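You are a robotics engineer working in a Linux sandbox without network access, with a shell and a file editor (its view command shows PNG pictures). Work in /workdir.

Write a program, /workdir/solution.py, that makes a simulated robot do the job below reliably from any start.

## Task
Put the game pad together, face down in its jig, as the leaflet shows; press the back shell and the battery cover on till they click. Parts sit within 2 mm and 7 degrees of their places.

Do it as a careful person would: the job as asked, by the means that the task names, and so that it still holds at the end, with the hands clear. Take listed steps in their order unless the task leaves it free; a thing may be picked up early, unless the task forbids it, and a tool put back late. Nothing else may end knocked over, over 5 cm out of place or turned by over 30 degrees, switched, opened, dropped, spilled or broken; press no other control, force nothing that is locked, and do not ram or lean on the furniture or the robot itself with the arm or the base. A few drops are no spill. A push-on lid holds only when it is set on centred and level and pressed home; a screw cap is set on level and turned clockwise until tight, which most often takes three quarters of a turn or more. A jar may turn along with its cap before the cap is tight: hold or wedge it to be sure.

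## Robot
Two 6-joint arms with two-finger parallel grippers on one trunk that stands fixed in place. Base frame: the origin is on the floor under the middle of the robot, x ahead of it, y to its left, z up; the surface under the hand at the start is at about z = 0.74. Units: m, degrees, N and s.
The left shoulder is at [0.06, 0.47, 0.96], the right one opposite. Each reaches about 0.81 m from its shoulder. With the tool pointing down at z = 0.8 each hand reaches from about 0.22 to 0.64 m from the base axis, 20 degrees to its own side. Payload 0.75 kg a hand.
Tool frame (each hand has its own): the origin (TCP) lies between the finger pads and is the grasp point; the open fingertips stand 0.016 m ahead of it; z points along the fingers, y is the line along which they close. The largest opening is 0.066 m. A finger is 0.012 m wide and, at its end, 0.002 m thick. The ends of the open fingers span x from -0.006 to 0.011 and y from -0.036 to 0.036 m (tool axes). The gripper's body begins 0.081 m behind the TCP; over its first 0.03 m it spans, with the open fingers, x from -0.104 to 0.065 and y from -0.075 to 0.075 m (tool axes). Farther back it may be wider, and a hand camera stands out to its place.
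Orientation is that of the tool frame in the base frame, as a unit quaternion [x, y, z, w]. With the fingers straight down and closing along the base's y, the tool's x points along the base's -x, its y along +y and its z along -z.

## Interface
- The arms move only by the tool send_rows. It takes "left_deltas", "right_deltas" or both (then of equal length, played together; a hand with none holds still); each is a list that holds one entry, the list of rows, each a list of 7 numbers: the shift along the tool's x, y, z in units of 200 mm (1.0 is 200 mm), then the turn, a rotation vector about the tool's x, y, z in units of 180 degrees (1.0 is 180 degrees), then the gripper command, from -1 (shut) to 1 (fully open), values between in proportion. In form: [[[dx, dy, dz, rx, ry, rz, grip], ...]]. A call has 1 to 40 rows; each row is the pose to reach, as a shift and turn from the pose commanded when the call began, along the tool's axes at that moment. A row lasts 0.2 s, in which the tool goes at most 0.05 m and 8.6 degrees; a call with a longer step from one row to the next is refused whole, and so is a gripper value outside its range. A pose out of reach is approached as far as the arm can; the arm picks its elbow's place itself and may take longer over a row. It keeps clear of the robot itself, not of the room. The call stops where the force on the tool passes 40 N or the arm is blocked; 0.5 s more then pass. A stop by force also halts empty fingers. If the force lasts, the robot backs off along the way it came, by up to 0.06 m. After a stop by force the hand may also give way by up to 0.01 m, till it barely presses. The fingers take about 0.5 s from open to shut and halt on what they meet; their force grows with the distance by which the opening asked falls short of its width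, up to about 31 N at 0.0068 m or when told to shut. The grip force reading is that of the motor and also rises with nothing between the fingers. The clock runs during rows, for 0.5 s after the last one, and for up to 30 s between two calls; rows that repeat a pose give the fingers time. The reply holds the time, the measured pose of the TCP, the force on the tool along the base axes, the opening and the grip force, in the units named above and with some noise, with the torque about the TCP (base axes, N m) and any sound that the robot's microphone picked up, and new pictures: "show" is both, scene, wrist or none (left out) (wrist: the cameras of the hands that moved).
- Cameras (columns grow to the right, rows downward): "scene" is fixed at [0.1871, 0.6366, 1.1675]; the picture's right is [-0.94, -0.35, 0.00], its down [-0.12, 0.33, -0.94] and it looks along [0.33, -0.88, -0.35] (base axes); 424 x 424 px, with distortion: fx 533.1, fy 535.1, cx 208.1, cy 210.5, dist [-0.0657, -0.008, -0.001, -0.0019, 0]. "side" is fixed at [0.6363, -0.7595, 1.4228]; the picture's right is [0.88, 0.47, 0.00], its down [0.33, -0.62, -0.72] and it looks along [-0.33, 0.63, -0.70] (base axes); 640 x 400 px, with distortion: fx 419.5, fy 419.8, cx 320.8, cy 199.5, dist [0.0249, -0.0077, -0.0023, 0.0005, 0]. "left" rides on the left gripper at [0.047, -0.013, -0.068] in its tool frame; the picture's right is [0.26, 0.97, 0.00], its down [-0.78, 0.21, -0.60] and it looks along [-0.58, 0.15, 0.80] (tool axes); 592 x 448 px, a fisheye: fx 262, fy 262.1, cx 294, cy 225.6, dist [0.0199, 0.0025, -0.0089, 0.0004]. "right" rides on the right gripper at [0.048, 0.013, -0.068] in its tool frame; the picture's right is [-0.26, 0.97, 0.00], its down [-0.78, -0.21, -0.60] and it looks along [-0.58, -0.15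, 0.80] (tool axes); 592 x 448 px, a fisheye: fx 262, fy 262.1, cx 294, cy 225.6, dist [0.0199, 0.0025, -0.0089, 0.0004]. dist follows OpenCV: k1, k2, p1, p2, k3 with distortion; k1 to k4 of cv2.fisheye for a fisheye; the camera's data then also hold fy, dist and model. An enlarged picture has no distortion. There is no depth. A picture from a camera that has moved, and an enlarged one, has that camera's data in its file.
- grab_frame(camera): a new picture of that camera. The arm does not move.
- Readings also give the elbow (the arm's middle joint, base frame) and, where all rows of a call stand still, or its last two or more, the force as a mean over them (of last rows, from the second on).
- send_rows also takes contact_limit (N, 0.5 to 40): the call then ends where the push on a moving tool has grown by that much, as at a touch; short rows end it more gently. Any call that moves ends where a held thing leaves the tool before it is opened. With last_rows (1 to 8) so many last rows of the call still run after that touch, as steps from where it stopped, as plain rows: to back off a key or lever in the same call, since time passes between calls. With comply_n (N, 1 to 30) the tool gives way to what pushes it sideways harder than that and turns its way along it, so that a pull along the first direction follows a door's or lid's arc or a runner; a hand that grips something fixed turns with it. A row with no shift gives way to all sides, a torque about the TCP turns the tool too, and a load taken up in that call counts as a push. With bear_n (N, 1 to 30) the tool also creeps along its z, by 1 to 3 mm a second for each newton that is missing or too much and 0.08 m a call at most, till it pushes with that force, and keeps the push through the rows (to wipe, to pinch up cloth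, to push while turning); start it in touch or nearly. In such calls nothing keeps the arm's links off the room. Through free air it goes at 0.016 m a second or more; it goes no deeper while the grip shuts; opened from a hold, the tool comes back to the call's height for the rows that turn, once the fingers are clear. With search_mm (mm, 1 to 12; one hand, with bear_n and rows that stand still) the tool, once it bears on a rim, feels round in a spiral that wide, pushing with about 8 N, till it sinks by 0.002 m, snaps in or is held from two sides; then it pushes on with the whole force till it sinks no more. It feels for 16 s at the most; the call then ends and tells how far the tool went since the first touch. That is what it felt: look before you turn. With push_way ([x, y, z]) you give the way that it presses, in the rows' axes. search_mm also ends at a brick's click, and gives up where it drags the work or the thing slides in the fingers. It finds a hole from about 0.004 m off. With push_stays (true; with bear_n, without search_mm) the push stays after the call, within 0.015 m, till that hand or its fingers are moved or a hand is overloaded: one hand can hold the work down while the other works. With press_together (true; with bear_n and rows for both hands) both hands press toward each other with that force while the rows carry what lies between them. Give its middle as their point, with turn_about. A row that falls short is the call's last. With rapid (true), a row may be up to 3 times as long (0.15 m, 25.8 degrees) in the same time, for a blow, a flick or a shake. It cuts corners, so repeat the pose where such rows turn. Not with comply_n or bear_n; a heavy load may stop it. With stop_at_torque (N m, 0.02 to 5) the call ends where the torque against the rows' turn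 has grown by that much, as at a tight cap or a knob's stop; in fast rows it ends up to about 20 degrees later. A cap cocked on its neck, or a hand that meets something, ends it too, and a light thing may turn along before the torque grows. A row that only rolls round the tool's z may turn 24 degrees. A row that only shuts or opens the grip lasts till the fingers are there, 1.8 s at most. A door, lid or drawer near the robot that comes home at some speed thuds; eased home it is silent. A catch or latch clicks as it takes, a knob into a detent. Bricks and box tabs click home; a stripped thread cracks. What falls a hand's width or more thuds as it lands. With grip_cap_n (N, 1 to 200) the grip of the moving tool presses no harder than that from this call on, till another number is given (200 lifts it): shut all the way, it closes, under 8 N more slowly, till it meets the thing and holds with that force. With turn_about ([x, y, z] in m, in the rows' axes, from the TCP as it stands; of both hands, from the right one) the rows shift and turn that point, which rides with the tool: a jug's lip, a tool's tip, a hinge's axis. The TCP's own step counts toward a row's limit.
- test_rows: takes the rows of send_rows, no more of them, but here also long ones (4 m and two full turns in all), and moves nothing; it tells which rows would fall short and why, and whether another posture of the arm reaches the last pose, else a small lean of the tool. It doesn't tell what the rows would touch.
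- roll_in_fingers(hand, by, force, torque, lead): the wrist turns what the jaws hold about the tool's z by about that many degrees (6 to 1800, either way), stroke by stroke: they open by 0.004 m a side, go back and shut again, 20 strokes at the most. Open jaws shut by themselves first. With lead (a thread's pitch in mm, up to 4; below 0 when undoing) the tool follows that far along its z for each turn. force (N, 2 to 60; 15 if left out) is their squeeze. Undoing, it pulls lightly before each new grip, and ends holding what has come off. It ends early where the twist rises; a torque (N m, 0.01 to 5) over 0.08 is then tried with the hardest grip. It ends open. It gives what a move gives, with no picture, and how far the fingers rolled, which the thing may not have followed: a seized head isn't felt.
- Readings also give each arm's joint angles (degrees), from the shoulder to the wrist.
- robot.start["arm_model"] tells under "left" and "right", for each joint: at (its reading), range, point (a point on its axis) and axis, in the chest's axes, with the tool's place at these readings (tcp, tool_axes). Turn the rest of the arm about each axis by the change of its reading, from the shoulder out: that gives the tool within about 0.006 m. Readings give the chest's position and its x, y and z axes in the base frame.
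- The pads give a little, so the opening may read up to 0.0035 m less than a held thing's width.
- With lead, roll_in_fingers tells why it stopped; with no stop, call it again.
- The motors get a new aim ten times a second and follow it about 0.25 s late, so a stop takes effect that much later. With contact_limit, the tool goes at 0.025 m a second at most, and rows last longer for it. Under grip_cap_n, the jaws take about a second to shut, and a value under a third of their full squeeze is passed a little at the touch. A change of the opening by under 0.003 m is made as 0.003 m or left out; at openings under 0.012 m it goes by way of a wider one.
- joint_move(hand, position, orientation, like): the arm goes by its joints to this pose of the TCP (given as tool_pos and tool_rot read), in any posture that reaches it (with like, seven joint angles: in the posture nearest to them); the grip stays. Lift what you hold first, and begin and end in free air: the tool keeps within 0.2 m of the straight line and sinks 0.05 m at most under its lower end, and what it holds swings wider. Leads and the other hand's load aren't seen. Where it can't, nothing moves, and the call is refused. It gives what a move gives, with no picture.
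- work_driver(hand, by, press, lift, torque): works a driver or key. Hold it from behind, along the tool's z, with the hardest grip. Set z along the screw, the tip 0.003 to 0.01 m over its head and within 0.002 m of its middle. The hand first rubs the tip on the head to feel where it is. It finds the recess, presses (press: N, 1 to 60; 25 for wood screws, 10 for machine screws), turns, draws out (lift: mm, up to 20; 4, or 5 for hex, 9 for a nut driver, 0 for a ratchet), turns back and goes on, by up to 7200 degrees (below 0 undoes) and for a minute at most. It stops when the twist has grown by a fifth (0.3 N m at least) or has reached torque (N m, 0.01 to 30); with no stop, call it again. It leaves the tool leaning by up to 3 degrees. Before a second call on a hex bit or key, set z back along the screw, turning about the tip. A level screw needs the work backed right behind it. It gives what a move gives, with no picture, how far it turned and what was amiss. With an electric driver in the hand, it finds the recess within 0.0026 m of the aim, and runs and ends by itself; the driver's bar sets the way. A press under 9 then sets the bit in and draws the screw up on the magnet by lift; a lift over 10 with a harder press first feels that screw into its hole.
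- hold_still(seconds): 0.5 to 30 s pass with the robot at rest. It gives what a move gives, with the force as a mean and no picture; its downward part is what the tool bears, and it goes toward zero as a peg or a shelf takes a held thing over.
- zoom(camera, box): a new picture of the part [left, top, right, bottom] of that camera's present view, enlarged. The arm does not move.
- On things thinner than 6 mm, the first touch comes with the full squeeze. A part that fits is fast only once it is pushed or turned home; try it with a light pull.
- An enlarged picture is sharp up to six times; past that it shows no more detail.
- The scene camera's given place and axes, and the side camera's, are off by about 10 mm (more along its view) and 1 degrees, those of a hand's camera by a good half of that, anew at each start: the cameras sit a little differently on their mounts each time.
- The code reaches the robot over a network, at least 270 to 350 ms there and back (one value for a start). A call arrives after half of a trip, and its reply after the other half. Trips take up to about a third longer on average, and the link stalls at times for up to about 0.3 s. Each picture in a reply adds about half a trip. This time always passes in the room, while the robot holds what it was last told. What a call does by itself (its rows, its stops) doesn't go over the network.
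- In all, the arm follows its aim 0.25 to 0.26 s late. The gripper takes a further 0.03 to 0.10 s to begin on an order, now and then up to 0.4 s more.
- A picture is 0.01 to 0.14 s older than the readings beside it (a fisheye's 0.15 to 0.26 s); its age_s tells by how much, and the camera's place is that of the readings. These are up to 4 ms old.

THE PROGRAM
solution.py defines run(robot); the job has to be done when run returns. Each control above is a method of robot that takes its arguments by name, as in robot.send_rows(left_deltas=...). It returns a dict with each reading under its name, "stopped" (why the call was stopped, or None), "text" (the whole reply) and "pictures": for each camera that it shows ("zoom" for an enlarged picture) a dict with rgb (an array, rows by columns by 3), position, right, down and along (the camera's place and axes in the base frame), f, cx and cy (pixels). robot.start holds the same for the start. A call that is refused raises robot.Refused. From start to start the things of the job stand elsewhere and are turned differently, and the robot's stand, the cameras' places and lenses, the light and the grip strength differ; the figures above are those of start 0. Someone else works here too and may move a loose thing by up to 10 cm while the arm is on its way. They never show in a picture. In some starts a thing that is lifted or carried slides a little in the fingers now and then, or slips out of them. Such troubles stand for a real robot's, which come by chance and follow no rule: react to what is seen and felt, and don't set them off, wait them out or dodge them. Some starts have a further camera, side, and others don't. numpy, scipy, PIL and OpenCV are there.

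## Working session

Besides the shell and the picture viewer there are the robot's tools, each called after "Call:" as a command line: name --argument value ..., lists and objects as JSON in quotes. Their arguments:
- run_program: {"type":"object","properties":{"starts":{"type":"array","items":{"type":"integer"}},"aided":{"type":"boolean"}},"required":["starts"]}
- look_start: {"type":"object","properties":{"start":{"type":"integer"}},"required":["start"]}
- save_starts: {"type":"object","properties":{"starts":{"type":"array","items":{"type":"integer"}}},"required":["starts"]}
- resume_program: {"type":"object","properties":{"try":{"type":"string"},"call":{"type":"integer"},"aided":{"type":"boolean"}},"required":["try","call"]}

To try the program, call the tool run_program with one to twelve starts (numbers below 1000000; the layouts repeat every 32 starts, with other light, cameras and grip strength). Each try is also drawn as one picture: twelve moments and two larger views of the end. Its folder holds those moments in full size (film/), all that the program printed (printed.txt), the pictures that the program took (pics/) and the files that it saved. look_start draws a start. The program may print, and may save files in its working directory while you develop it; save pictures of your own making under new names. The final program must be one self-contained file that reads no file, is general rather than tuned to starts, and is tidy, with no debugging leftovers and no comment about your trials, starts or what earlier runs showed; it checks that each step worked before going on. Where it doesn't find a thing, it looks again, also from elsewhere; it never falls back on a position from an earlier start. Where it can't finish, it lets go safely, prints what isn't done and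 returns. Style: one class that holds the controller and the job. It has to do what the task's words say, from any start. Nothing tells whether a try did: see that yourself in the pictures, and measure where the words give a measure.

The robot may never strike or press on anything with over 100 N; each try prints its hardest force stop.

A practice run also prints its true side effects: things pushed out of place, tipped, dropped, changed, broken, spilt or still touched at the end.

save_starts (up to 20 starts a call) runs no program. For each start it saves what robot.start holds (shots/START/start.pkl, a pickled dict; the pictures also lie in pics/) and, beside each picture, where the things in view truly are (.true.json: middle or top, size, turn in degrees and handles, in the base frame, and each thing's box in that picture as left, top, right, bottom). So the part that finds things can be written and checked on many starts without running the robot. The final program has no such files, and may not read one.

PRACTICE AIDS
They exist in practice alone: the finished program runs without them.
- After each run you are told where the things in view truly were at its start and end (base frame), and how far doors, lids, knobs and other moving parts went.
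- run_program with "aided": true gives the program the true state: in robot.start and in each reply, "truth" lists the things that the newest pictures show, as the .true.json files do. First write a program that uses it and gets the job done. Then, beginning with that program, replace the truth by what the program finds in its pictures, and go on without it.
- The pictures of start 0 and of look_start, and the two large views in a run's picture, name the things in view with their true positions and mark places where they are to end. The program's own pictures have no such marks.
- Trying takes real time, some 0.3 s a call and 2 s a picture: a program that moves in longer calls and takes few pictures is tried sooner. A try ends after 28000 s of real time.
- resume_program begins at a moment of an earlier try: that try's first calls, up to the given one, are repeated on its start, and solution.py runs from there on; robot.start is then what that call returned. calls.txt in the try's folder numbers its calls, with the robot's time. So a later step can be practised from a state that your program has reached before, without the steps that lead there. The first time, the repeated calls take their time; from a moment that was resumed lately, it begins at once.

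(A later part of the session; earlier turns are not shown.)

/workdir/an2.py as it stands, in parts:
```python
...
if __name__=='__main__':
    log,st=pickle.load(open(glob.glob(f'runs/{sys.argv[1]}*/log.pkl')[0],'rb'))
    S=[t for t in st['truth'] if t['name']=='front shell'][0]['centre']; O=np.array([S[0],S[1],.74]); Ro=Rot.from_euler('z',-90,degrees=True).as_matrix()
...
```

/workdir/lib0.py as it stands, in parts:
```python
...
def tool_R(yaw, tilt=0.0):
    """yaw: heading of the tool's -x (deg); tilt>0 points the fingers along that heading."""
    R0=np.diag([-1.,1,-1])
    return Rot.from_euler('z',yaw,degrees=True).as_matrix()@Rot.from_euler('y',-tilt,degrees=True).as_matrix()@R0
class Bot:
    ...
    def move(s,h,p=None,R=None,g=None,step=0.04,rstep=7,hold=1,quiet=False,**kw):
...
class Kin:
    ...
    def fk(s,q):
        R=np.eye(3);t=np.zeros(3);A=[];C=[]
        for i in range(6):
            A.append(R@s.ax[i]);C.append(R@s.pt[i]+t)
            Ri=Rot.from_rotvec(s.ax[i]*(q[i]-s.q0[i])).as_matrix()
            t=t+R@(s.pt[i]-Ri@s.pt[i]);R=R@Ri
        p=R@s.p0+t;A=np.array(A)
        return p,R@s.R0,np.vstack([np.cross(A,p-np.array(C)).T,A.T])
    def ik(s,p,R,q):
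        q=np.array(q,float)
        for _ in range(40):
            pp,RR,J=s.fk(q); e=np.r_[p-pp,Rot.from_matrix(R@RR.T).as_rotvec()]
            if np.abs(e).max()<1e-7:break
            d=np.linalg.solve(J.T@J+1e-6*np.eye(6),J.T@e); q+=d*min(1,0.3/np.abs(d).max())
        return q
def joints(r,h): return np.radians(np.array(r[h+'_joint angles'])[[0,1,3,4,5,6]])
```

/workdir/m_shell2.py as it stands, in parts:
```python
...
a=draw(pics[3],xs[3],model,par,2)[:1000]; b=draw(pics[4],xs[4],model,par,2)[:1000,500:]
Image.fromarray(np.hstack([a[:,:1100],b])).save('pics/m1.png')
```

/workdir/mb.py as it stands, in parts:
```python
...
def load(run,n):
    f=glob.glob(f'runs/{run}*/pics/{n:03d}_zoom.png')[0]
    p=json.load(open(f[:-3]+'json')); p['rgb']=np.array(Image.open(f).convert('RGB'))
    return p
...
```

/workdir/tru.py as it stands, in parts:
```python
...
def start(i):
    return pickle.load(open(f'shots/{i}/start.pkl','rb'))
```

```bash
cd /workdir; cat > solution.py <<'EOF'
import sys,os
sys.path.insert(0,'/workdir')
from lib0 import *
def run(robot):
    b=Bot(robot); log=[]; rng=np.random.default_rng(1)
    for h,sg in (('right',-1),('left',1)):
        K=Kin(robot.start['arm_model'][h],np.array(robot.start['chest position']))
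        for P,yaw,tilt in [([0.5,sg*0.1,0.86],-sg*50,20),([0.36,sg*0.28,0.88],-sg*20,0)]:
            R=tool_R(yaw,tilt); R=Rot.from_matrix(R).as_matrix()
            r=b.last=robot.joint_move(hand=h,position=P,orientation=Rot.from_matrix(R).as_quat().tolist())
            if not log: print(r['text'][:300])
            b.p[h]=np.array(P); b.R[h]=R
            q0=K.ik(b.p[h],R,joints(r,h)); qc=q0
            def rec(r,n): log.append(dict(h=h,qc=qc.copy(),n=n,r={k:v for k,v in r.items() if k not in('pictures','text')}))
            rec(r,0)
            for i in range(70):
                amp=rng.choice([0.3,0.7,1.2,2,3]); qc=q0+np.radians(rng.uniform(-1,1,6)*np.array([.2,1.15,.55,.2,.4,.4])*amp-[0,.9,0,0,0,0])
                p,R,_=K.fk(qc); n=int(rng.choice([0,1,2,5,10]))
                rec(b.move(h,p,R,hold=n,quiet=True,step=0.048,rstep=8),n)
    pickle.dump((log,{k:v for k,v in robot.start.items() if k!='pictures'}),open('log.pkl','wb'))
EOF
```

```text
(no output)
```

Call:
run_program --starts '[0,3]'

```text
start 0: the program ran to its end; ended at 516 s after 284 calls; force stops 0; side effects: none; picture: runs/007_start0/film.png
truly, at the start (base frame, m): orange pad button middle [0.443, -0.268, 0.746], turned 130.0 degrees; cream pad button middle [0.396, -0.19, 0.746], turned 77.0 degrees; cream pad button middle [0.342, -0.079, 0.746], turned -178.0 degrees; orange pad button middle [0.392, -0.101, 0.746], turned 5.0 degrees; direction key middle [0.445, -0.337, 0.746], turned -120.0 degrees; start key strip middle [0.298, 0.009, 0.745], turned 23.0 degrees; contact rubber middle [0.492, 0.122, 0.756], turned -117.0 degrees; contact rubber middle [0.457, 0.054, 0.756], turned -117.0 degrees; pad circuit board middle [0.529, 0.06, 0.758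], turned -117.0 degrees; battery pack middle [0.362, -0.416, 0.744], turned 24.0 degrees; back shell middle [0.558, -0.349, 0.749], turned 78.0 degrees; battery cover middle [0.345, -0.277, 0.746], turned -60.0 degrees; front shell middle [0.475, -0.15, 0.759], turned -90.0 degrees; ribbed rest middle [0.502, 0.074, 0.747], turned -117.0 degrees; alcohol bottle middle [0.375, -0.532, 0.783], turned -80.0 degrees; polish bottle middle [0.3, -0.532, 0.776], turned -95.0 degrees
truly, at the end (base frame, m): orange pad button middle [0.443, -0.268, 0.746], turned 130.0 degrees; cream pad button middle [0.396, -0.19, 0.746], turned 77.0 degrees; cream pad button middle [0.342, -0.079, 0.746], turned -178.0 degrees; orange pad button middle [0.392, -0.101, 0.746], turned 5.0 degrees; direction key middle [0.445, -0.337, 0.746], turned -120.0 degrees; start key strip middle [0.298, 0.009, 0.745], turned 23.0 degrees; contact rubber middle [0.492, 0.122, 0.756], turned -117.0 degrees; contact rubber middle [0.457, 0.054, 0.756], turned -117.0 degrees; pad circuit board middle [0.529, 0.06, 0.758], turned -117.0 degrees; battery pack middle [0.362, -0.416, 0.744], turned 24.0 degrees; back shell middle [0.558, -0.349, 0.749], turned 78.0 degrees; battery cover middle [0.345, -0.277, 0.746], turned -60.0 degrees; yellow lead middle [0.372, 0.331, 0.743]; yellow plug middle [0.484, 0.297, 0.746], turned -90.0 degrees; yellow plug middle [0.49, 0.363, 0.746], turned -90.0 degrees; front shell middle [0.475, -0.15, 0.759], turned -90.0 degrees
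time_s: 1.9
left_tool_pos: [0.3536, -0.0129, 0.9558]
left_tool_rot: [0.001, 1.0, 0.007, -0.004]
left_ft_force: [-5.3, 7.4, -3.1]
left_ft_torque: [-0.22, -0.05, 0.0]
left_opening: 0.066
left_grip_force: 0.0
left_joint angles: [58.7, 52.6, 0.0, 25.7, 0.0, 102.6, 58.6]
left_elbow: [0.2029, 0.235, 1.095

start 3: the program ran to its end; ended at 522 s after 284 calls; force stops 0; side effects: none; picture: runs/007_start3/film.png
truly, at the start (base frame, m): orange pad button middle [0.588, 0.037, 0.746], turned 149.0 degrees; cream pad button middle [0.671, -0.364, 0.746], turned -62.0 degrees; cream pad button middle [0.351, -0.114, 0.746], turned -8.0 degrees; orange pad button middle [0.422, -0.236, 0.746], turned -84.0 degrees; direction key middle [0.403, 0.134, 0.746], turned 104.0 degrees; start key strip middle [0.602, -0.138, 0.745], turned -158.0 degrees; contact rubber middle [0.501, 0.185, 0.756], turned -78.0 degrees; contact rubber middle [0.518, 0.111, 0.756], turned -78.0 degrees; pad circuit board middle [0.569, 0.161, 0.758], turned -78.0 degrees; battery pack middle [0.403, -0.3, 0.744], turned 35.0 degrees; back shell middle [0.537, -0.281, 0.749], turned 4.0 degrees; battery cover middle [0.412, 0.056, 0.746], turned 126.0 degrees; front shell middle [0.525, -0.1, 0.759], turned -90.0 degrees; alcohol bottle middle [0.425, -0.482, 0.783], turned -80.0 degrees; polish bottle middle [0.35, -0.482, 0.776], turned -95.0 degrees; swab tube middle [0.505, -0.481, 0.783], turned -85.0 degrees
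truly, at the end (base frame, m): orange pad button middle [0.588, 0.037, 0.746], turned 149.0 degrees; cream pad button middle [0.671, -0.364, 0.746], turned -62.0 degrees; cream pad button middle [0.351, -0.114, 0.746], turned -8.0 degrees; orange pad button middle [0.422, -0.236, 0.746], turned -84.0 degrees; direction key middle [0.403, 0.134, 0.746], turned 104.0 degrees; start key strip middle [0.602, -0.138, 0.745], turned -158.0 degrees; contact rubber middle [0.501, 0.185, 0.756], turned -78.0 degrees; contact rubber middle [0.518, 0.111, 0.756], turned -78.0 degrees; pad circuit board middle [0.569, 0.161, 0.758], turned -78.0 degrees; battery pack middle [0.403, -0.3, 0.744], turned 35.0 degrees; back shell middle [0.537, -0.281, 0.749], turned 4.0 degrees; battery cover middle [0.412, 0.056, 0.746], turned 126.0 degrees; yellow lead middle [0.422, 0.381, 0.743]; polish bottle middle [0.35, -0.482, 0.776], turned -95.0 degrees; yellow plug middle [0.534, 0.347, 0.746], turned -90.0 degrees; alcohol bottle middle [0.425, -0.482, 0.783], turned -80.0 degrees
time_s: 1.7
left_tool_pos: [0.2823, 0.0681, 1.0647]
left_tool_rot: [0.0, 1.0, 0.006, -0.004]
left_ft_force: [3.6, -7.6, 4.8]
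left_ft_torque: [0.24, 0.04, 0.02]
left_opening: 0.0659
left_grip_force: 0.1
left_joint angles: [61.0, 21.6, 0.0, 59.3, 0.1, 99.9, 61.0]
left_elbow: [0.1401, 0.325, 1.2168]
ri
```

```bash
cd /workdir; cat > an4.py <<'EOF'
from lib0 import *
from scipy.optimize import least_squares
import sys
np.set_printoptions(linewidth=200,suppress=True,precision=3)
def fuse(K,r,h):
    q=joints(r,h); p,R,J=K.fk(q)
    e=np.r_[np.array(r[h+'_tool_pos'])-p,Rot.from_matrix(Rot.from_quat(r[h+'_tool_rot']).as_matrix()@R.T).as_rotvec()]
    W=1/np.array([1e-4]*3+[7e-4]*3); A=np.vstack([J*W[:,None],np.eye(6)/5.5e-4]); y=np.r_[e*W,np.zeros(6)]
    d=np.linalg.lstsq(A,y,rcond=None)[0]
    return q+d,np.sum((A@d-y)**2)
for s in (0,3):
  log,st=pickle.load(open(f'runs/007_start{s}/log.pkl','rb'))
  for b in range(4):
    Ls=log[b*71:(b+1)*71]; h=Ls[0]['h']; K=Kin(st['arm_model'][h],np.array(st['chest position']))
    F=[fuse(K,L['r'],h) for L in Ls]; q=np.degrees([f[0] for f in F]); qc=np.degrees([L['qc'] for L in Ls]); t=np.array([L['r']['time_s'] for L in Ls]); n=np.array([L['n'] for L in Ls])
    dur=np.diff(t); act=(n[1:]+1)*.2+.5
    def sim(v):
        m,w,ts,tf=v.reshape(4,6); x=q[:-1].copy(); N=150
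        for k in range(N):
            tt=(k+.5)/N*dur-(dur-act)-.15; u=qc[:-1]+(qc[1:]-qc[:-1])*np.clip(tt/.2,0,1)[:,None]+m-x; dt=(dur/N)[:,None]
            c=np.clip(u,-w,w); x=x+c*dt/ts+(u-c)*(1-np.exp(-dt/tf))
        return (x-q[1:]).ravel()
    S=least_squares(sim,np.r_[[0,.9,0,0,0,0],[.2,1.1,.5,.2,.4,.4],[8]*6,[.1]*6],bounds=([-5]*6+[0]*6+[.3]*6+[.01]*6,[5]*12+[300]*6+[3]*6))
    v=S.x.reshape(4,6); J=K.fk(np.radians(q.mean(0)))[2]
    print(s,h,'chi2',np.mean([f[1] for f in F]).round(1),'extra',np.median(dur-act).round(2),'q',q.mean(0).round(0),'Jz',J[2]);print(' m',v[0],' w',v[1],'\n ts',v[2].round(1),' tf',v[3].round(2),' rms',S.fun.reshape(-1,6).std(0))
    T=np.array([K.fk(np.radians(a))[2].T@np.r_[L['r'][h+'_ft_force'],L['r'][h+'_ft_torque']] for a,L in zip(q,Ls)])
    fit=[np.polyfit((q-qc)[:,j],T[:,j],1) for j in range(6)]
    print(' k Nm/deg',np.array([f[0] for f in fit]),'e0',np.array([-f[1]/f[0] for f in fit]),'res',np.array([np.std(np.polyval(f,(q-qc)[:,j])-T[:,j]) for j,f in enumerate(fit)]))
EOF
python3 an4.py
```

```text
0 right chi2 6.8 extra 0.3 q [ 39.  38.  75.   5.  48. -14.] Jz [ 0.    -0.572 -0.34   0.012 -0.063 -0.   ]
 m [ 0.038  1.637  0.331 -0.088  0.081  0.053]  w [0.159 1.29  0.508 0.    0.223 0.103] 
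 ts [  4.2 199.8   2.2   0.5   5.4   4.6]  tf [0.25 0.11 0.44 0.36 0.01 0.17]  rms [0.061 0.101 0.214 0.155 0.22  0.178]
 k Nm/deg [0.816 0.78  4.095 0.036 0.644 0.068] e0 [-0.003  0.817  0.278  0.276 -0.034  0.151] res [0.315 1.321 2.073 0.119 1.64  0.044]
0 right chi2 7.1 extra 0.3 q [ 32.   9. 115.   0.  56.  12.] Jz [ 0.    -0.353 -0.248  0.     0.001  0.   ]
 m [-0.003  0.998  0.306  0.006  0.093  0.002]  w [0.108 0.997 0.304 0.062 0.245 0.13 ] 
 ts [ 5.1 32.1 15.8  6.3  4.2 15.4]  tf [0.16 0.14 0.2  0.31 0.08 0.05]  rms [0.093 0.084 0.121 0.129 0.162 0.16 ]
 k Nm/deg [0.631 0.933 5.532 0.286 0.586 0.118] e0 [ 0.03   0.545  0.296  0.018  0.178 -0.011] res [0.219 0.824 1.345 0.122 1.168 0.037]
0 left chi2 5.7 extra 0.3 q [ 39.  38.  75.   5.  48. -14.] Jz [-0.    -0.572 -0.338  0.012 -0.062 -0.   ]
 m [-0.034  1.6    0.329 -0.016  0.071 -0.006]  w [0.159 1.34  0.312 0.118 0.117 0.161] 
 ts [ 4.4 21.7 55.9  1.3  4.   8.7]  tf [0.14 0.04 0.05 0.04 0.09 0.06]  rms [0.065 0.102 0.233 0.123 0.212 0.179]
 k Nm/deg [0.872 1.232 4.634 0.022 0.035 0.038] e0 [-0.025  1.181  0.354 -0.331 11.372 -0.107] res [0.314 1.41  1.959 0.106 1.425 0.049]
0 left chi2 7.5 extra 0.3 q [ 32.   9. 115.   0.  56.  12.] Jz [-0.    -0.353 -0.246 -0.     0.002  0.   ]
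 m [-0.006  1.073  0.322  0.033  0.078  0.039]  w [0.104 1.008 0.514 0.244 0.207 0.17 ] 
 ts [ 8.4 16.8  7.4  2.6  3.7 50.5]  tf [0.62 0.02 0.1  0.03 0.12 0.05]  rms [0.076 0.124 0.123 0.091 0.174 0.151]
 k Nm/deg [0.609 1.037 4.122 0.487 1.294 0.062] e0 [-0.038  0.597  0.301  0.004  0.183  0.076] res [0.232 0.86  1.452 0.117 1.048 0.04 ]
3 right chi2 6.2 extra 0.3 q [ 39.  38.  75.   5.  48. -14.] Jz [ 0.    -0.572 -0.341  0.012 -0.064 -0.   ]
 m [ 0.051  1.6    0.248 -0.092  0.135  0.087]  w [0.155 1.272 0.442 0.095 0.177 0.159] 
 ts [ 7.3 49.9  3.5 12.6 50.3  1.3]  tf [0.01 0.15 0.23 0.22 0.42 0.1 ]  rms [0.062 0.075 0.236 0.138 0.209 0.192]
 k Nm/deg [0.909 0.863 3.257 0.148 1.697 0.058] e0 [ 0.007  1.025  0.247 -0.076  0.144  0.164] res [0.341 1.194 2.061 0.104 1.496 0.047]
3 right chi2 6.1 extra 0.3 q [ 32.   9. 115.   0.  56.  12.] Jz [ 0.    -0.353 -0.248  0.     0.001  0.   ]
 m [-0.067  1.014  0.265  0.007  0.03  -0.125]  w [0.193 0.976 0.376 0.126 0.36  0.152] 
 ts [ 3.1 32.7  7.1  5.9  4.   7.7]  tf [0.04 0.21 0.17 0.06 0.01 0.17]  rms [0.097 0.112 0.124 0.122 0.134 0.186]
 k Nm/deg [0.336 0.92  4.818 0.141 1.129 0.064] e0 [-0.087  0.55   0.283  0.025  0.173 -0.077] res [0.221 0.826 1.263 0.11  1.135 0.036]
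3 left chi2 6.6 extra 0.3 q [ 39.  38.  75.   5.  48. -14.] Jz [-0.    -0.572 -0.339  0.012 -0.063 -0.   ]
 m [-0.083  1.55   0.404  0.039  0.093 -0.098]  w [0.183 1.177 0.39  0.086 0.095 0.207] 
 ts [ 8.5 31.6  8.3  9.7  1.8  3.1]  tf [0.08 0.11 0.09 0.1  0.69 0.02]  rms [0.058 0.101 0.194 0.127 0.165 0.209]
 k Nm/deg [1.29  1.286 4.617 0.084 0.351 0.062] e0 [-0.039  1.151  0.396  0.359  0.771  0.066] res [0.378 1.439 2.125 0.123 1.458 0.046]
3 left chi2 6.8 extra 0.3 q [ 32.   9. 115.   0.  56.  12.] Jz [-0.    -0.353 -0.246  0.     0.002  0.   ]
 m [-0.     0.973  0.332  0.027  0.022  0.007]  w [0.244 0.899 0.388 0.111 0.325 0.105] 
 ts [ 6.1 43.5  8.8  2.2  3.7  7.9]  tf [0.01 0.18 0.16 0.22 0.01 0.26]  rms [0.079 0.085 0.101 0.11  0.119 0.206]
 k Nm/deg [0.494 1.021 5.501 0.409 0.924 0.097] e0 [ 0.031  0.638  0.338  0.05   0.135 -0.002] res [0.27  0.881 1.202 0.119 1.075 0.04 ]
```

```bash
cd /workdir; cat > solution.py <<'EOF'
import sys,os
sys.path.insert(0,'/workdir')
from lib0 import *
def run(robot):
    b=Bot(robot); log=[]; rng=np.random.default_rng(1)
    h='right';sg=-1
    K=Kin(robot.start['arm_model'][h],np.array(robot.start['chest position']))
    P,yaw,tilt=[0.5,sg*0.1,0.86],-sg*50,20
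    R=tool_R(yaw,tilt)
    r=b.last=robot.joint_move(hand=h,position=P,orientation=Rot.from_matrix(R).as_quat().tolist())
    b.p[h]=np.array(P); b.R[h]=R
    q0=K.ik(b.p[h],R,joints(r,h)); qc=q0
    def rec(r,n):
        pic={k:v for k,v in r['pictures'][h].items() if k!='rgb'} if r['pictures'] else None
        log.append(dict(h=h,qc=qc.copy(),n=n,pic=pic,r={k:v for k,v in r.items() if k not in('pictures','text')}))
    for i in range(8): rec(robot.grab_frame(camera=h),0)
    for a in list(np.arange(0,2.5,.1))+list(np.arange(2.5,-2.5,-.1))+list(np.arange(-2.5,0,.1))+[0]*8:
        qc=q0+np.radians(a*np.array([.3,1.15,-.55,.3,.4,.4])-[0,0,0,0,0,0])
        p,R,_=K.fk(qc)
        rec(b.move(h,p,R,hold=1,quiet=True,step=0.048,rstep=8,show='wrist'),1)
    pickle.dump((log,{k:v for k,v in robot.start.items() if k!='pictures'}),open('log.pkl','wb'))
EOF
cat > an5.py <<'EOF'
from lib0 import *
import sys,glob,cv2
np.set_printoptions(linewidth=200,suppress=True,precision=3)
log,st=pickle.load(open(glob.glob(f'runs/{sys.argv[1]}*/log.pkl')[0],'rb'));h='right'
K=Kin(st['arm_model'][h],np.array(st['chest position']))
pm=np.array([L['r'][h+'_tool_pos'] for L in log]);Rm=Rot.from_quat([L['r'][h+'_tool_rot'] for L in log])
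pc=np.array([L['pic']['position'] for L in log]);Rc=Rot.from_matrix([np.array([L['pic'][k] for k in('right','down','along')]).T for L in log])
rc=(Rm.inv()*Rc).mean(); Rt=Rc*rc.inv(); T=Rt.inv().apply(pc-pm); print(T.mean(0),T.std(0)*1e3,np.degrees((Rm.inv()*Rt).as_rotvec().std(0)))
q=np.degrees([K.ik(p,R,joints(L['r'],h)) for p,R,L in zip(pc-Rt.apply(T.mean(0)),Rt.as_matrix(),log)]); qc=np.degrees([L['qc'] for L in log]); qj=np.degrees([joints(L['r'],h) for L in log])
print('joint reading - cam', (qj-q).std(0))
print((pm[:8]-pm[0])*1e3,(pc[:8]-pc[0])*1e3)
im=np.full((800,1500,3),255,np.uint8)
for j in range(6):
    ox,oy=(j%3)*500,(j//3)*400+200; k=190/np.abs(qc[:,j]-qc[0,j]).max()/1.3
    for y,c in((qc[:,j]-qc[0,j],(0,0,0)),(q[:,j]-qc[0,j],(0,0,255)),(q[:,j]-qc[:,j],(255,0,0))):
        cv2.polylines(im,[np.c_[ox+np.arange(len(y))*4.2,oy-y*k].astype(np.int32)],False,c,1,cv2.LINE_AA)
    cv2.line(im,(ox,oy),(ox+490,oy),(150,150,150)); cv2.putText(im,f'j{j+1} 100px={100/k:.2f}deg',(ox+200,oy-170),0,.6,(0,0,0))
cv2.imwrite('pics/m1.png',im)
EOF
```

```text
(no output)
```

Call:
run_program --starts '[0]'

```text
start 0: the program ran to its end; ended at 155 s after 117 calls; force stops 0; side effects: none; picture: runs/008_start0/film.png
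truly, at the start (base frame, m): orange pad button middle [0.443, -0.268, 0.746], turned 130.0 degrees; cream pad button middle [0.396, -0.19, 0.746], turned 77.0 degrees; cream pad button middle [0.342, -0.079, 0.746], turned -178.0 degrees; orange pad button middle [0.392, -0.101, 0.746], turned 5.0 degrees; direction key middle [0.445, -0.337, 0.746], turned -120.0 degrees; start key strip middle [0.298, 0.009, 0.745], turned 23.0 degrees; contact rubber middle [0.492, 0.122, 0.756], turned -117.0 degrees; contact rubber middle [0.457, 0.054, 0.756], turned -117.0 degrees; pad circuit board middle [0.529, 0.06, 0.758], turned -117.0 degrees; battery pack middle [0.362, -0.416, 0.744], turned 24.0 degrees; back shell middle [0.558, -0.349, 0.749], turned 78.0 degrees; battery cover middle [0.345, -0.277, 0.746], turned -60.0 degrees; front shell middle [0.475, -0.15, 0.759], turned -90.0 degrees; ribbed rest middle [0.502, 0.074, 0.747], turned -117.0 degrees; alcohol bottle middle [0.375, -0.532, 0.783], turned -80.0 degrees; polish bottle middle [0.3, -0.532, 0.776], turned -95.0 degrees
truly, at the end (base frame, m): orange pad button middle [0.443, -0.268, 0.746], turned 130.0 degrees; cream pad button middle [0.396, -0.19, 0.746], turned 77.0 degrees; cream pad button middle [0.342, -0.079, 0.746], turned -178.0 degrees; orange pad button middle [0.392, -0.101, 0.746], turned 5.0 degrees; direction key middle [0.445, -0.337, 0.746], turned -120.0 degrees; start key strip middle [0.298, 0.009, 0.745], turned 23.0 degrees; contact rubber middle [0.492, 0.122, 0.756], turned -117.0 degrees; contact rubber middle [0.457, 0.054, 0.756], turned -117.0 degrees; pad circuit board middle [0.529, 0.06, 0.758], turned -117.0 degrees; battery pack middle [0.362, -0.416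, 0.744], turned 24.0 degrees; back shell middle [0.558, -0.349, 0.749], turned 78.0 degrees; battery cover middle [0.345, -0.277, 0.746], turned -60.0 degrees; front shell middle [0.475, -0.15, 0.759], turned -90.0 degrees; ribbed rest middle [0.502, 0.074, 0.747], turned -117.0 degrees; leaflet middle [0.727, -0.169, 0.873], turned -92.0 degrees; yellow plug middle [0.484, 0.297, 0.746], turned -90.0 degrees
```

```bash
cd /workdir; python3 an5.py 008
```

```text
Traceback (most recent call last):
  File "/workdir/an5.py", line 6, in <module>
    pm=np.array([L['r'][h+'_tool_pos'] for L in log]);Rm=Rot.from_quat([L['r'][h+'_tool_rot'] for L in log])
                 ~~~~~~^^^^^^^^^^^^^^^
KeyError: 'right_tool_pos'
```

View /workdir/pics/m1.png

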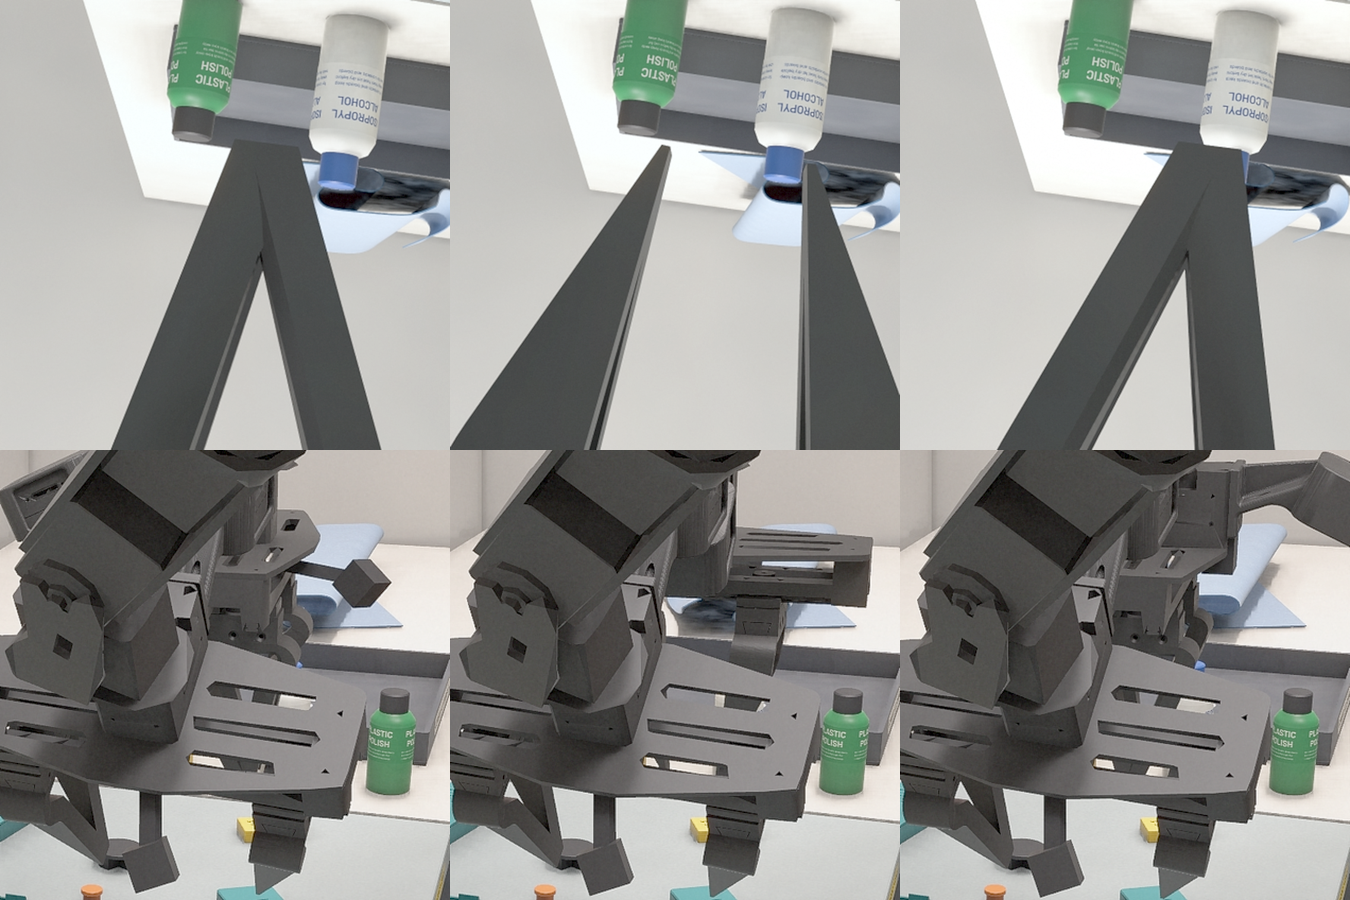

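```bash
cd /workdir; sed -i "s/;h='right'/;h='right'; print(log[0]['r'],np.array([L['pic']['position'] for L in log[:8]])*1e3); log=log[8:]/; /^print((pm\[:8\]/d" an5.py; python3 an5.py 008
```

```text
{'stopped': None, 'taken': ''} [[ 443.1 -148.1  901.6]
 [ 443.2 -148.   901.6]
 [ 443.3 -147.9  901.6]
 [ 443.3 -147.9  901.7]
 [ 443.4 -147.8  901.7]
 [ 443.4 -147.7  901.7]
 [ 443.5 -147.6  901.7]
 [ 443.4 -147.6  901.8]]
[ 0.048  0.013 -0.068] [0.149 0.137 0.141] [0.035 0.042 0.049]
joint reading - cam [0.028 0.036 0.046 0.034 0.033 0.036]
```

View /workdir/pics/m1.png

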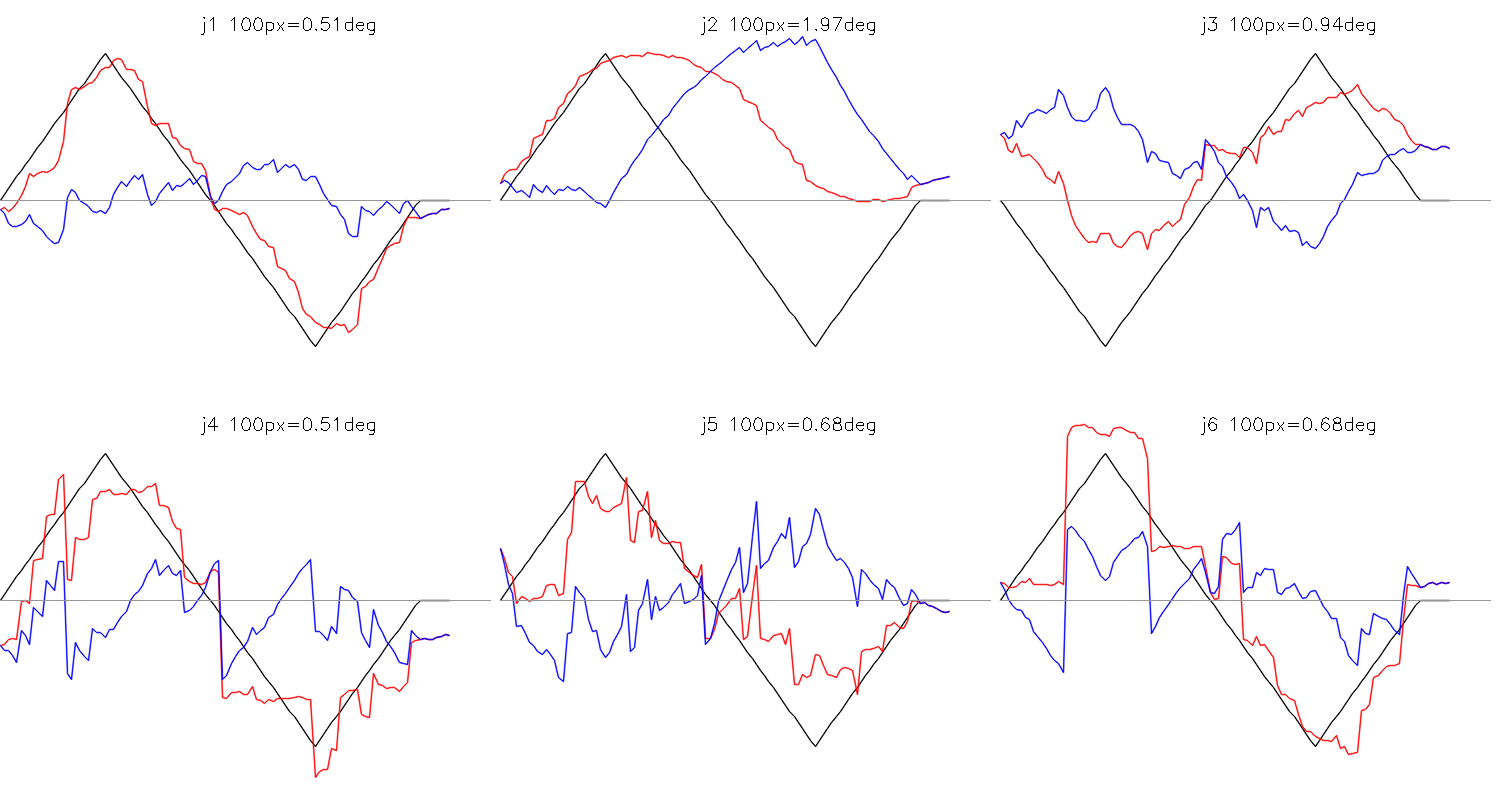

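```bash
cd /workdir; cat > solution.py <<'EOF'
import sys,os
sys.path.insert(0,'/workdir')
from lib0 import *
def run(robot):
    b=Bot(robot); log=[]; rng=np.random.default_rng(1)
    h='right';sg=-1
    P,yaw,tilt=np.array([0.5,sg*0.1,0.86]),-sg*50,20
    R0=tool_R(yaw,tilt)
    r=b.last=robot.joint_move(hand=h,position=list(P),orientation=Rot.from_matrix(R0).as_quat().tolist())
    b.p[h]=np.array(P); b.R[h]=R0
    def go(p,R,**kw):
        r=b.move(h,p,R,quiet=True,step=0.048,rstep=8,**kw)
        log.append(dict(p=p,R=R,r={k:v for k,v in r.items() if k not in('pictures','text')}))
    for i in range(40): go(P+[i*2e-4,0,0],R0)
    for i in range(20): go(P+[0.008+(i%2)*1e-5,0,0],R0)
    for i in range(20): go(P+[0.008+(i%2)*1e-3,0,0],R0)
    for i in range(40): go(P+[0.008,0,0],R0@Rot.from_euler('z',i*.05,degrees=True).as_matrix())
    for i in range(20): go(P+[0.008+(i%2)*1e-2,0,0],R0)
    for i in range(20): go(P+[0.008+(i%2)*1e-2,0,0],R0,hold=0)
    for i in range(20): go(P+[0.008+(i%2)*1e-2,0,0],R0,hold=6)
    pickle.dump((log,{k:v for k,v in robot.start.items() if k!='pictures'}),open('log.pkl','wb'))
EOF
cat >> lib0.py <<'EOF'
def fuse(K,r,h):
    q=joints(r,h); p,R,J=K.fk(q)
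    e=np.r_[np.array(r[h+'_tool_pos'])-p,Rot.from_matrix(Rot.from_quat(r[h+'_tool_rot']).as_matrix()@R.T).as_rotvec()]
    W=1/np.array([1e-4]*3+[7e-4]*3); A=np.vstack([J*W[:,None],np.eye(6)/5.5e-4]); y=np.r_[e*W,np.zeros(6)]
    return q+np.linalg.lstsq(A,y,rcond=None)[0]
def plot(Y,names,out='pics/m1.png',W=1500,H=130):
    import cv2
    im=np.full((H*len(Y),W,3),255,np.uint8)
    for j,ys in enumerate(Y):
        lo,hi=np.min(ys),np.max(ys); k=(H-10)/(hi-lo+1e-9)
        for y,c in zip(ys,((0,0,0),(0,0,255),(255,0,0),(0,150,0))):
            cv2.polylines(im,[np.c_[np.arange(len(y))*W/len(y),j*H+H-5-(np.array(y)-lo)*k].astype(np.int32)],False,c,1,cv2.LINE_AA)
        cv2.line(im,(0,j*H),(W,j*H),(150,150,150)); cv2.putText(im,f'{names[j]} {lo:.2f}..{hi:.2f}',(5,j*H+15),0,.5,(0,0,0))
    cv2.imwrite(out,im)
EOF
cat > an6.py <<'EOF'
from lib0 import *
import sys,glob
log,st=pickle.load(open(glob.glob(f'runs/{sys.argv[1]}*/log.pkl')[0],'rb'));h='right'
K=Kin(st['arm_model'][h],np.array(st['chest position']))
q=np.array([fuse(K,L['r'],h) for L in log]); qc=np.degrees([K.ik(L['p'],L['R'],a) for L,a in zip(log,q)]); q=np.degrees(q)
e=np.array([np.array(L['r'][h+'_tool_pos'])-L['p'] for L in log])*1e3; e[:,2]+=5
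plot([[qc[:,j]+(q-qc)[:,j].mean()*(j in(1,2)),q[:,j]] for j in range(6)]+[e.T],['j1','j2','j3','j4','j5','j6','err'])
EOF
```

```text
(no output)
```

Call:
run_program --starts '[0]'

```text
start 0: the program ran to its end; ended at 240 s after 181 calls; force stops 0; side effects: none; picture: runs/009_start0/film.png
truly, at the start (base frame, m): orange pad button middle [0.443, -0.268, 0.746], turned 130.0 degrees; cream pad button middle [0.396, -0.19, 0.746], turned 77.0 degrees; cream pad button middle [0.342, -0.079, 0.746], turned -178.0 degrees; orange pad button middle [0.392, -0.101, 0.746], turned 5.0 degrees; direction key middle [0.445, -0.337, 0.746], turned -120.0 degrees; start key strip middle [0.298, 0.009, 0.745], turned 23.0 degrees; contact rubber middle [0.492, 0.122, 0.756], turned -117.0 degrees; contact rubber middle [0.457, 0.054, 0.756], turned -117.0 degrees; pad circuit board middle [0.529, 0.06, 0.758], turned -117.0 degrees; battery pack middle [0.362, -0.416, 0.744], turned 24.0 degrees; back shell middle [0.558, -0.349, 0.749], turned 78.0 degrees; battery cover middle [0.345, -0.277, 0.746], turned -60.0 degrees; front shell middle [0.475, -0.15, 0.759], turned -90.0 degrees; ribbed rest middle [0.502, 0.074, 0.747], turned -117.0 degrees; alcohol bottle middle [0.375, -0.532, 0.783], turned -80.0 degrees; polish bottle middle [0.3, -0.532, 0.776], turned -95.0 degrees
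truly, at the end (base frame, m): orange pad button middle [0.443, -0.268, 0.746], turned 130.0 degrees; cream pad button middle [0.396, -0.19, 0.746], turned 77.0 degrees; cream pad button middle [0.342, -0.079, 0.746], turned -178.0 degrees; orange pad button middle [0.392, -0.101, 0.746], turned 5.0 degrees; direction key middle [0.445, -0.337, 0.746], turned -120.0 degrees; start key strip middle [0.298, 0.009, 0.745], turned 23.0 degrees; contact rubber middle [0.492, 0.122, 0.756], turned -117.0 degrees; contact rubber middle [0.457, 0.054, 0.756], turned -117.0 degrees; pad circuit board middle [0.529, 0.06, 0.758], turned -117.0 degrees; battery pack middle [0.362, -0.416, 0.744], turned 24.0 degrees; back shell middle [0.558, -0.349, 0.749], turned 78.0 degrees; battery cover middle [0.345, -0.277, 0.746], turned -60.0 degrees; front shell middle [0.475, -0.15, 0.759], turned -90.0 degrees; ribbed rest middle [0.502, 0.074, 0.747], turned -117.0 degrees; leaflet middle [0.727, -0.169, 0.873], turned -92.0 degrees; yellow plug middle [0.484, 0.297, 0.746], turned -90.0 degrees
```

```bash
cd /workdir; python3 an6.py 009
```

```text
(no output)
```

View /workdir/pics/m1.png

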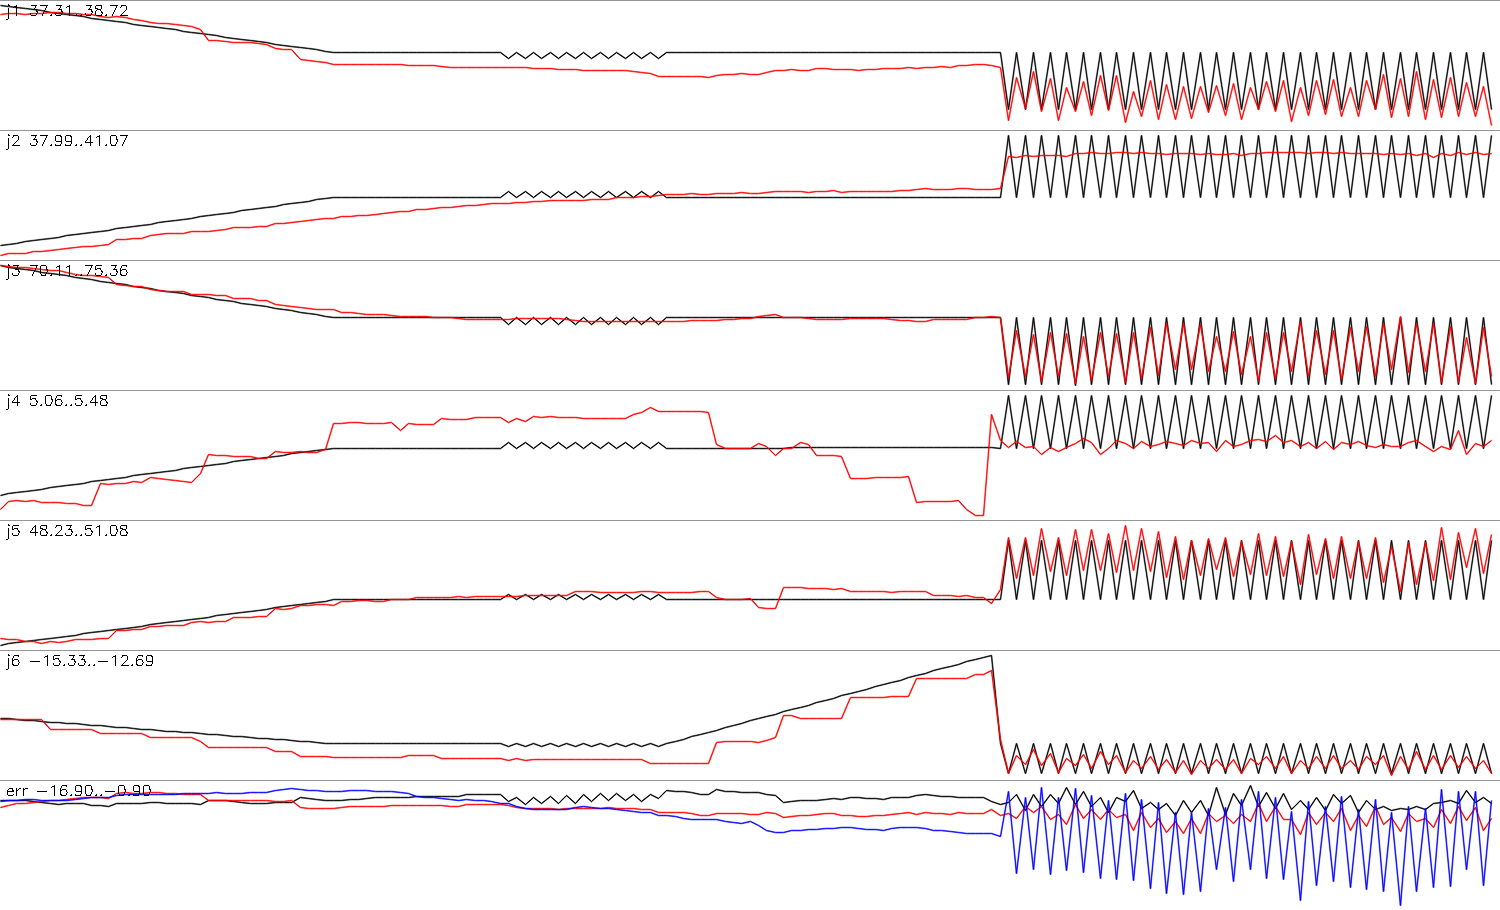

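```bash
cd /workdir; cat > solution.py <<'EOF'
import sys,os
sys.path.insert(0,'/workdir')
from lib0 import *
def run(robot):
    b=Bot(robot); log=[]; rng=np.random.default_rng(1)
    h='right';sg=-1
    P,yaw,tilt=np.array([0.5,sg*0.1,0.86]),-sg*50,20
    R0=tool_R(yaw,tilt)
    def jm(p,R):
        r=b.last=robot.joint_move(hand=h,position=list(p),orientation=Rot.from_matrix(R).as_quat().tolist())
        b.p[h]=np.array(p); b.R[h]=R; return r
    for kw in (dict(comply_n=30),dict(contact_limit=40),None,dict(rapid=True)):
        jm(P,R0)
        def go(p,R):
            try: r=jm(p,R) if kw is None else b.move(h,p,R,quiet=True,step=0.048,rstep=8,**kw)
            except robot.Refused as e: print(e); return
            log.append(dict(p=p,R=R,r={k:v for k,v in r.items() if k not in('pictures',)}))
        for i in range(20): go(P+[i*3e-4,0,0],R0)
        for i in range(20): go(P+[0.006,0,0],R0@Rot.from_euler('z',i*.07,degrees=True).as_matrix())
        for i in range(16): go(P+[0.006+(i%2)*1e-2,0,0],R0)
    pickle.dump((log,{k:v for k,v in robot.start.items() if k!='pictures'}),open('log.pkl','wb'))
EOF
```

```text
(no output)
```

Call:
run_program --starts '[0]'

```text
start 0: the program ran to its end; ended at 273 s after 228 calls; force stops 0; side effects: none; picture: runs/010_start0/film.png
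truly, at the start (base frame, m): orange pad button middle [0.443, -0.268, 0.746], turned 130.0 degrees; cream pad button middle [0.396, -0.19, 0.746], turned 77.0 degrees; cream pad button middle [0.342, -0.079, 0.746], turned -178.0 degrees; orange pad button middle [0.392, -0.101, 0.746], turned 5.0 degrees; direction key middle [0.445, -0.337, 0.746], turned -120.0 degrees; start key strip middle [0.298, 0.009, 0.745], turned 23.0 degrees; contact rubber middle [0.492, 0.122, 0.756], turned -117.0 degrees; contact rubber middle [0.457, 0.054, 0.756], turned -117.0 degrees; pad circuit board middle [0.529, 0.06, 0.758], turned -117.0 degrees; battery pack middle [0.362, -0.416, 0.744], turned 24.0 degrees; back shell middle [0.558, -0.349, 0.749], turned 78.0 degrees; battery cover middle [0.345, -0.277, 0.746], turned -60.0 degrees; front shell middle [0.475, -0.15, 0.759], turned -90.0 degrees; ribbed rest middle [0.502, 0.074, 0.747], turned -117.0 degrees; alcohol bottle middle [0.375, -0.532, 0.783], turned -80.0 degrees; polish bottle middle [0.3, -0.532, 0.776], turned -95.0 degrees
truly, at the end (base frame, m): orange pad button middle [0.443, -0.268, 0.746], turned 130.0 degrees; cream pad button middle [0.396, -0.19, 0.746], turned 77.0 degrees; cream pad button middle [0.342, -0.079, 0.746], turned -178.0 degrees; orange pad button middle [0.392, -0.101, 0.746], turned 5.0 degrees; direction key middle [0.445, -0.337, 0.746], turned -120.0 degrees; start key strip middle [0.298, 0.009, 0.745], turned 23.0 degrees; contact rubber middle [0.492, 0.122, 0.756], turned -117.0 degrees; contact rubber middle [0.457, 0.054, 0.756], turned -117.0 degrees; pad circuit board middle [0.529, 0.06, 0.758], turned -117.0 degrees; battery pack middle [0.362, -0.416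, 0.744], turned 24.0 degrees; back shell middle [0.558, -0.349, 0.749], turned 78.0 degrees; battery cover middle [0.345, -0.277, 0.746], turned -60.0 degrees; front shell middle [0.475, -0.15, 0.759], turned -90.0 degrees; ribbed rest middle [0.502, 0.074, 0.747], turned -117.0 degrees; leaflet middle [0.727, -0.169, 0.873], turned -92.0 degrees; yellow plug middle [0.484, 0.297, 0.746], turned -90.0 degrees
```

```bash
cd /workdir; python3 an6.py 010
```

```text
(no output)
```

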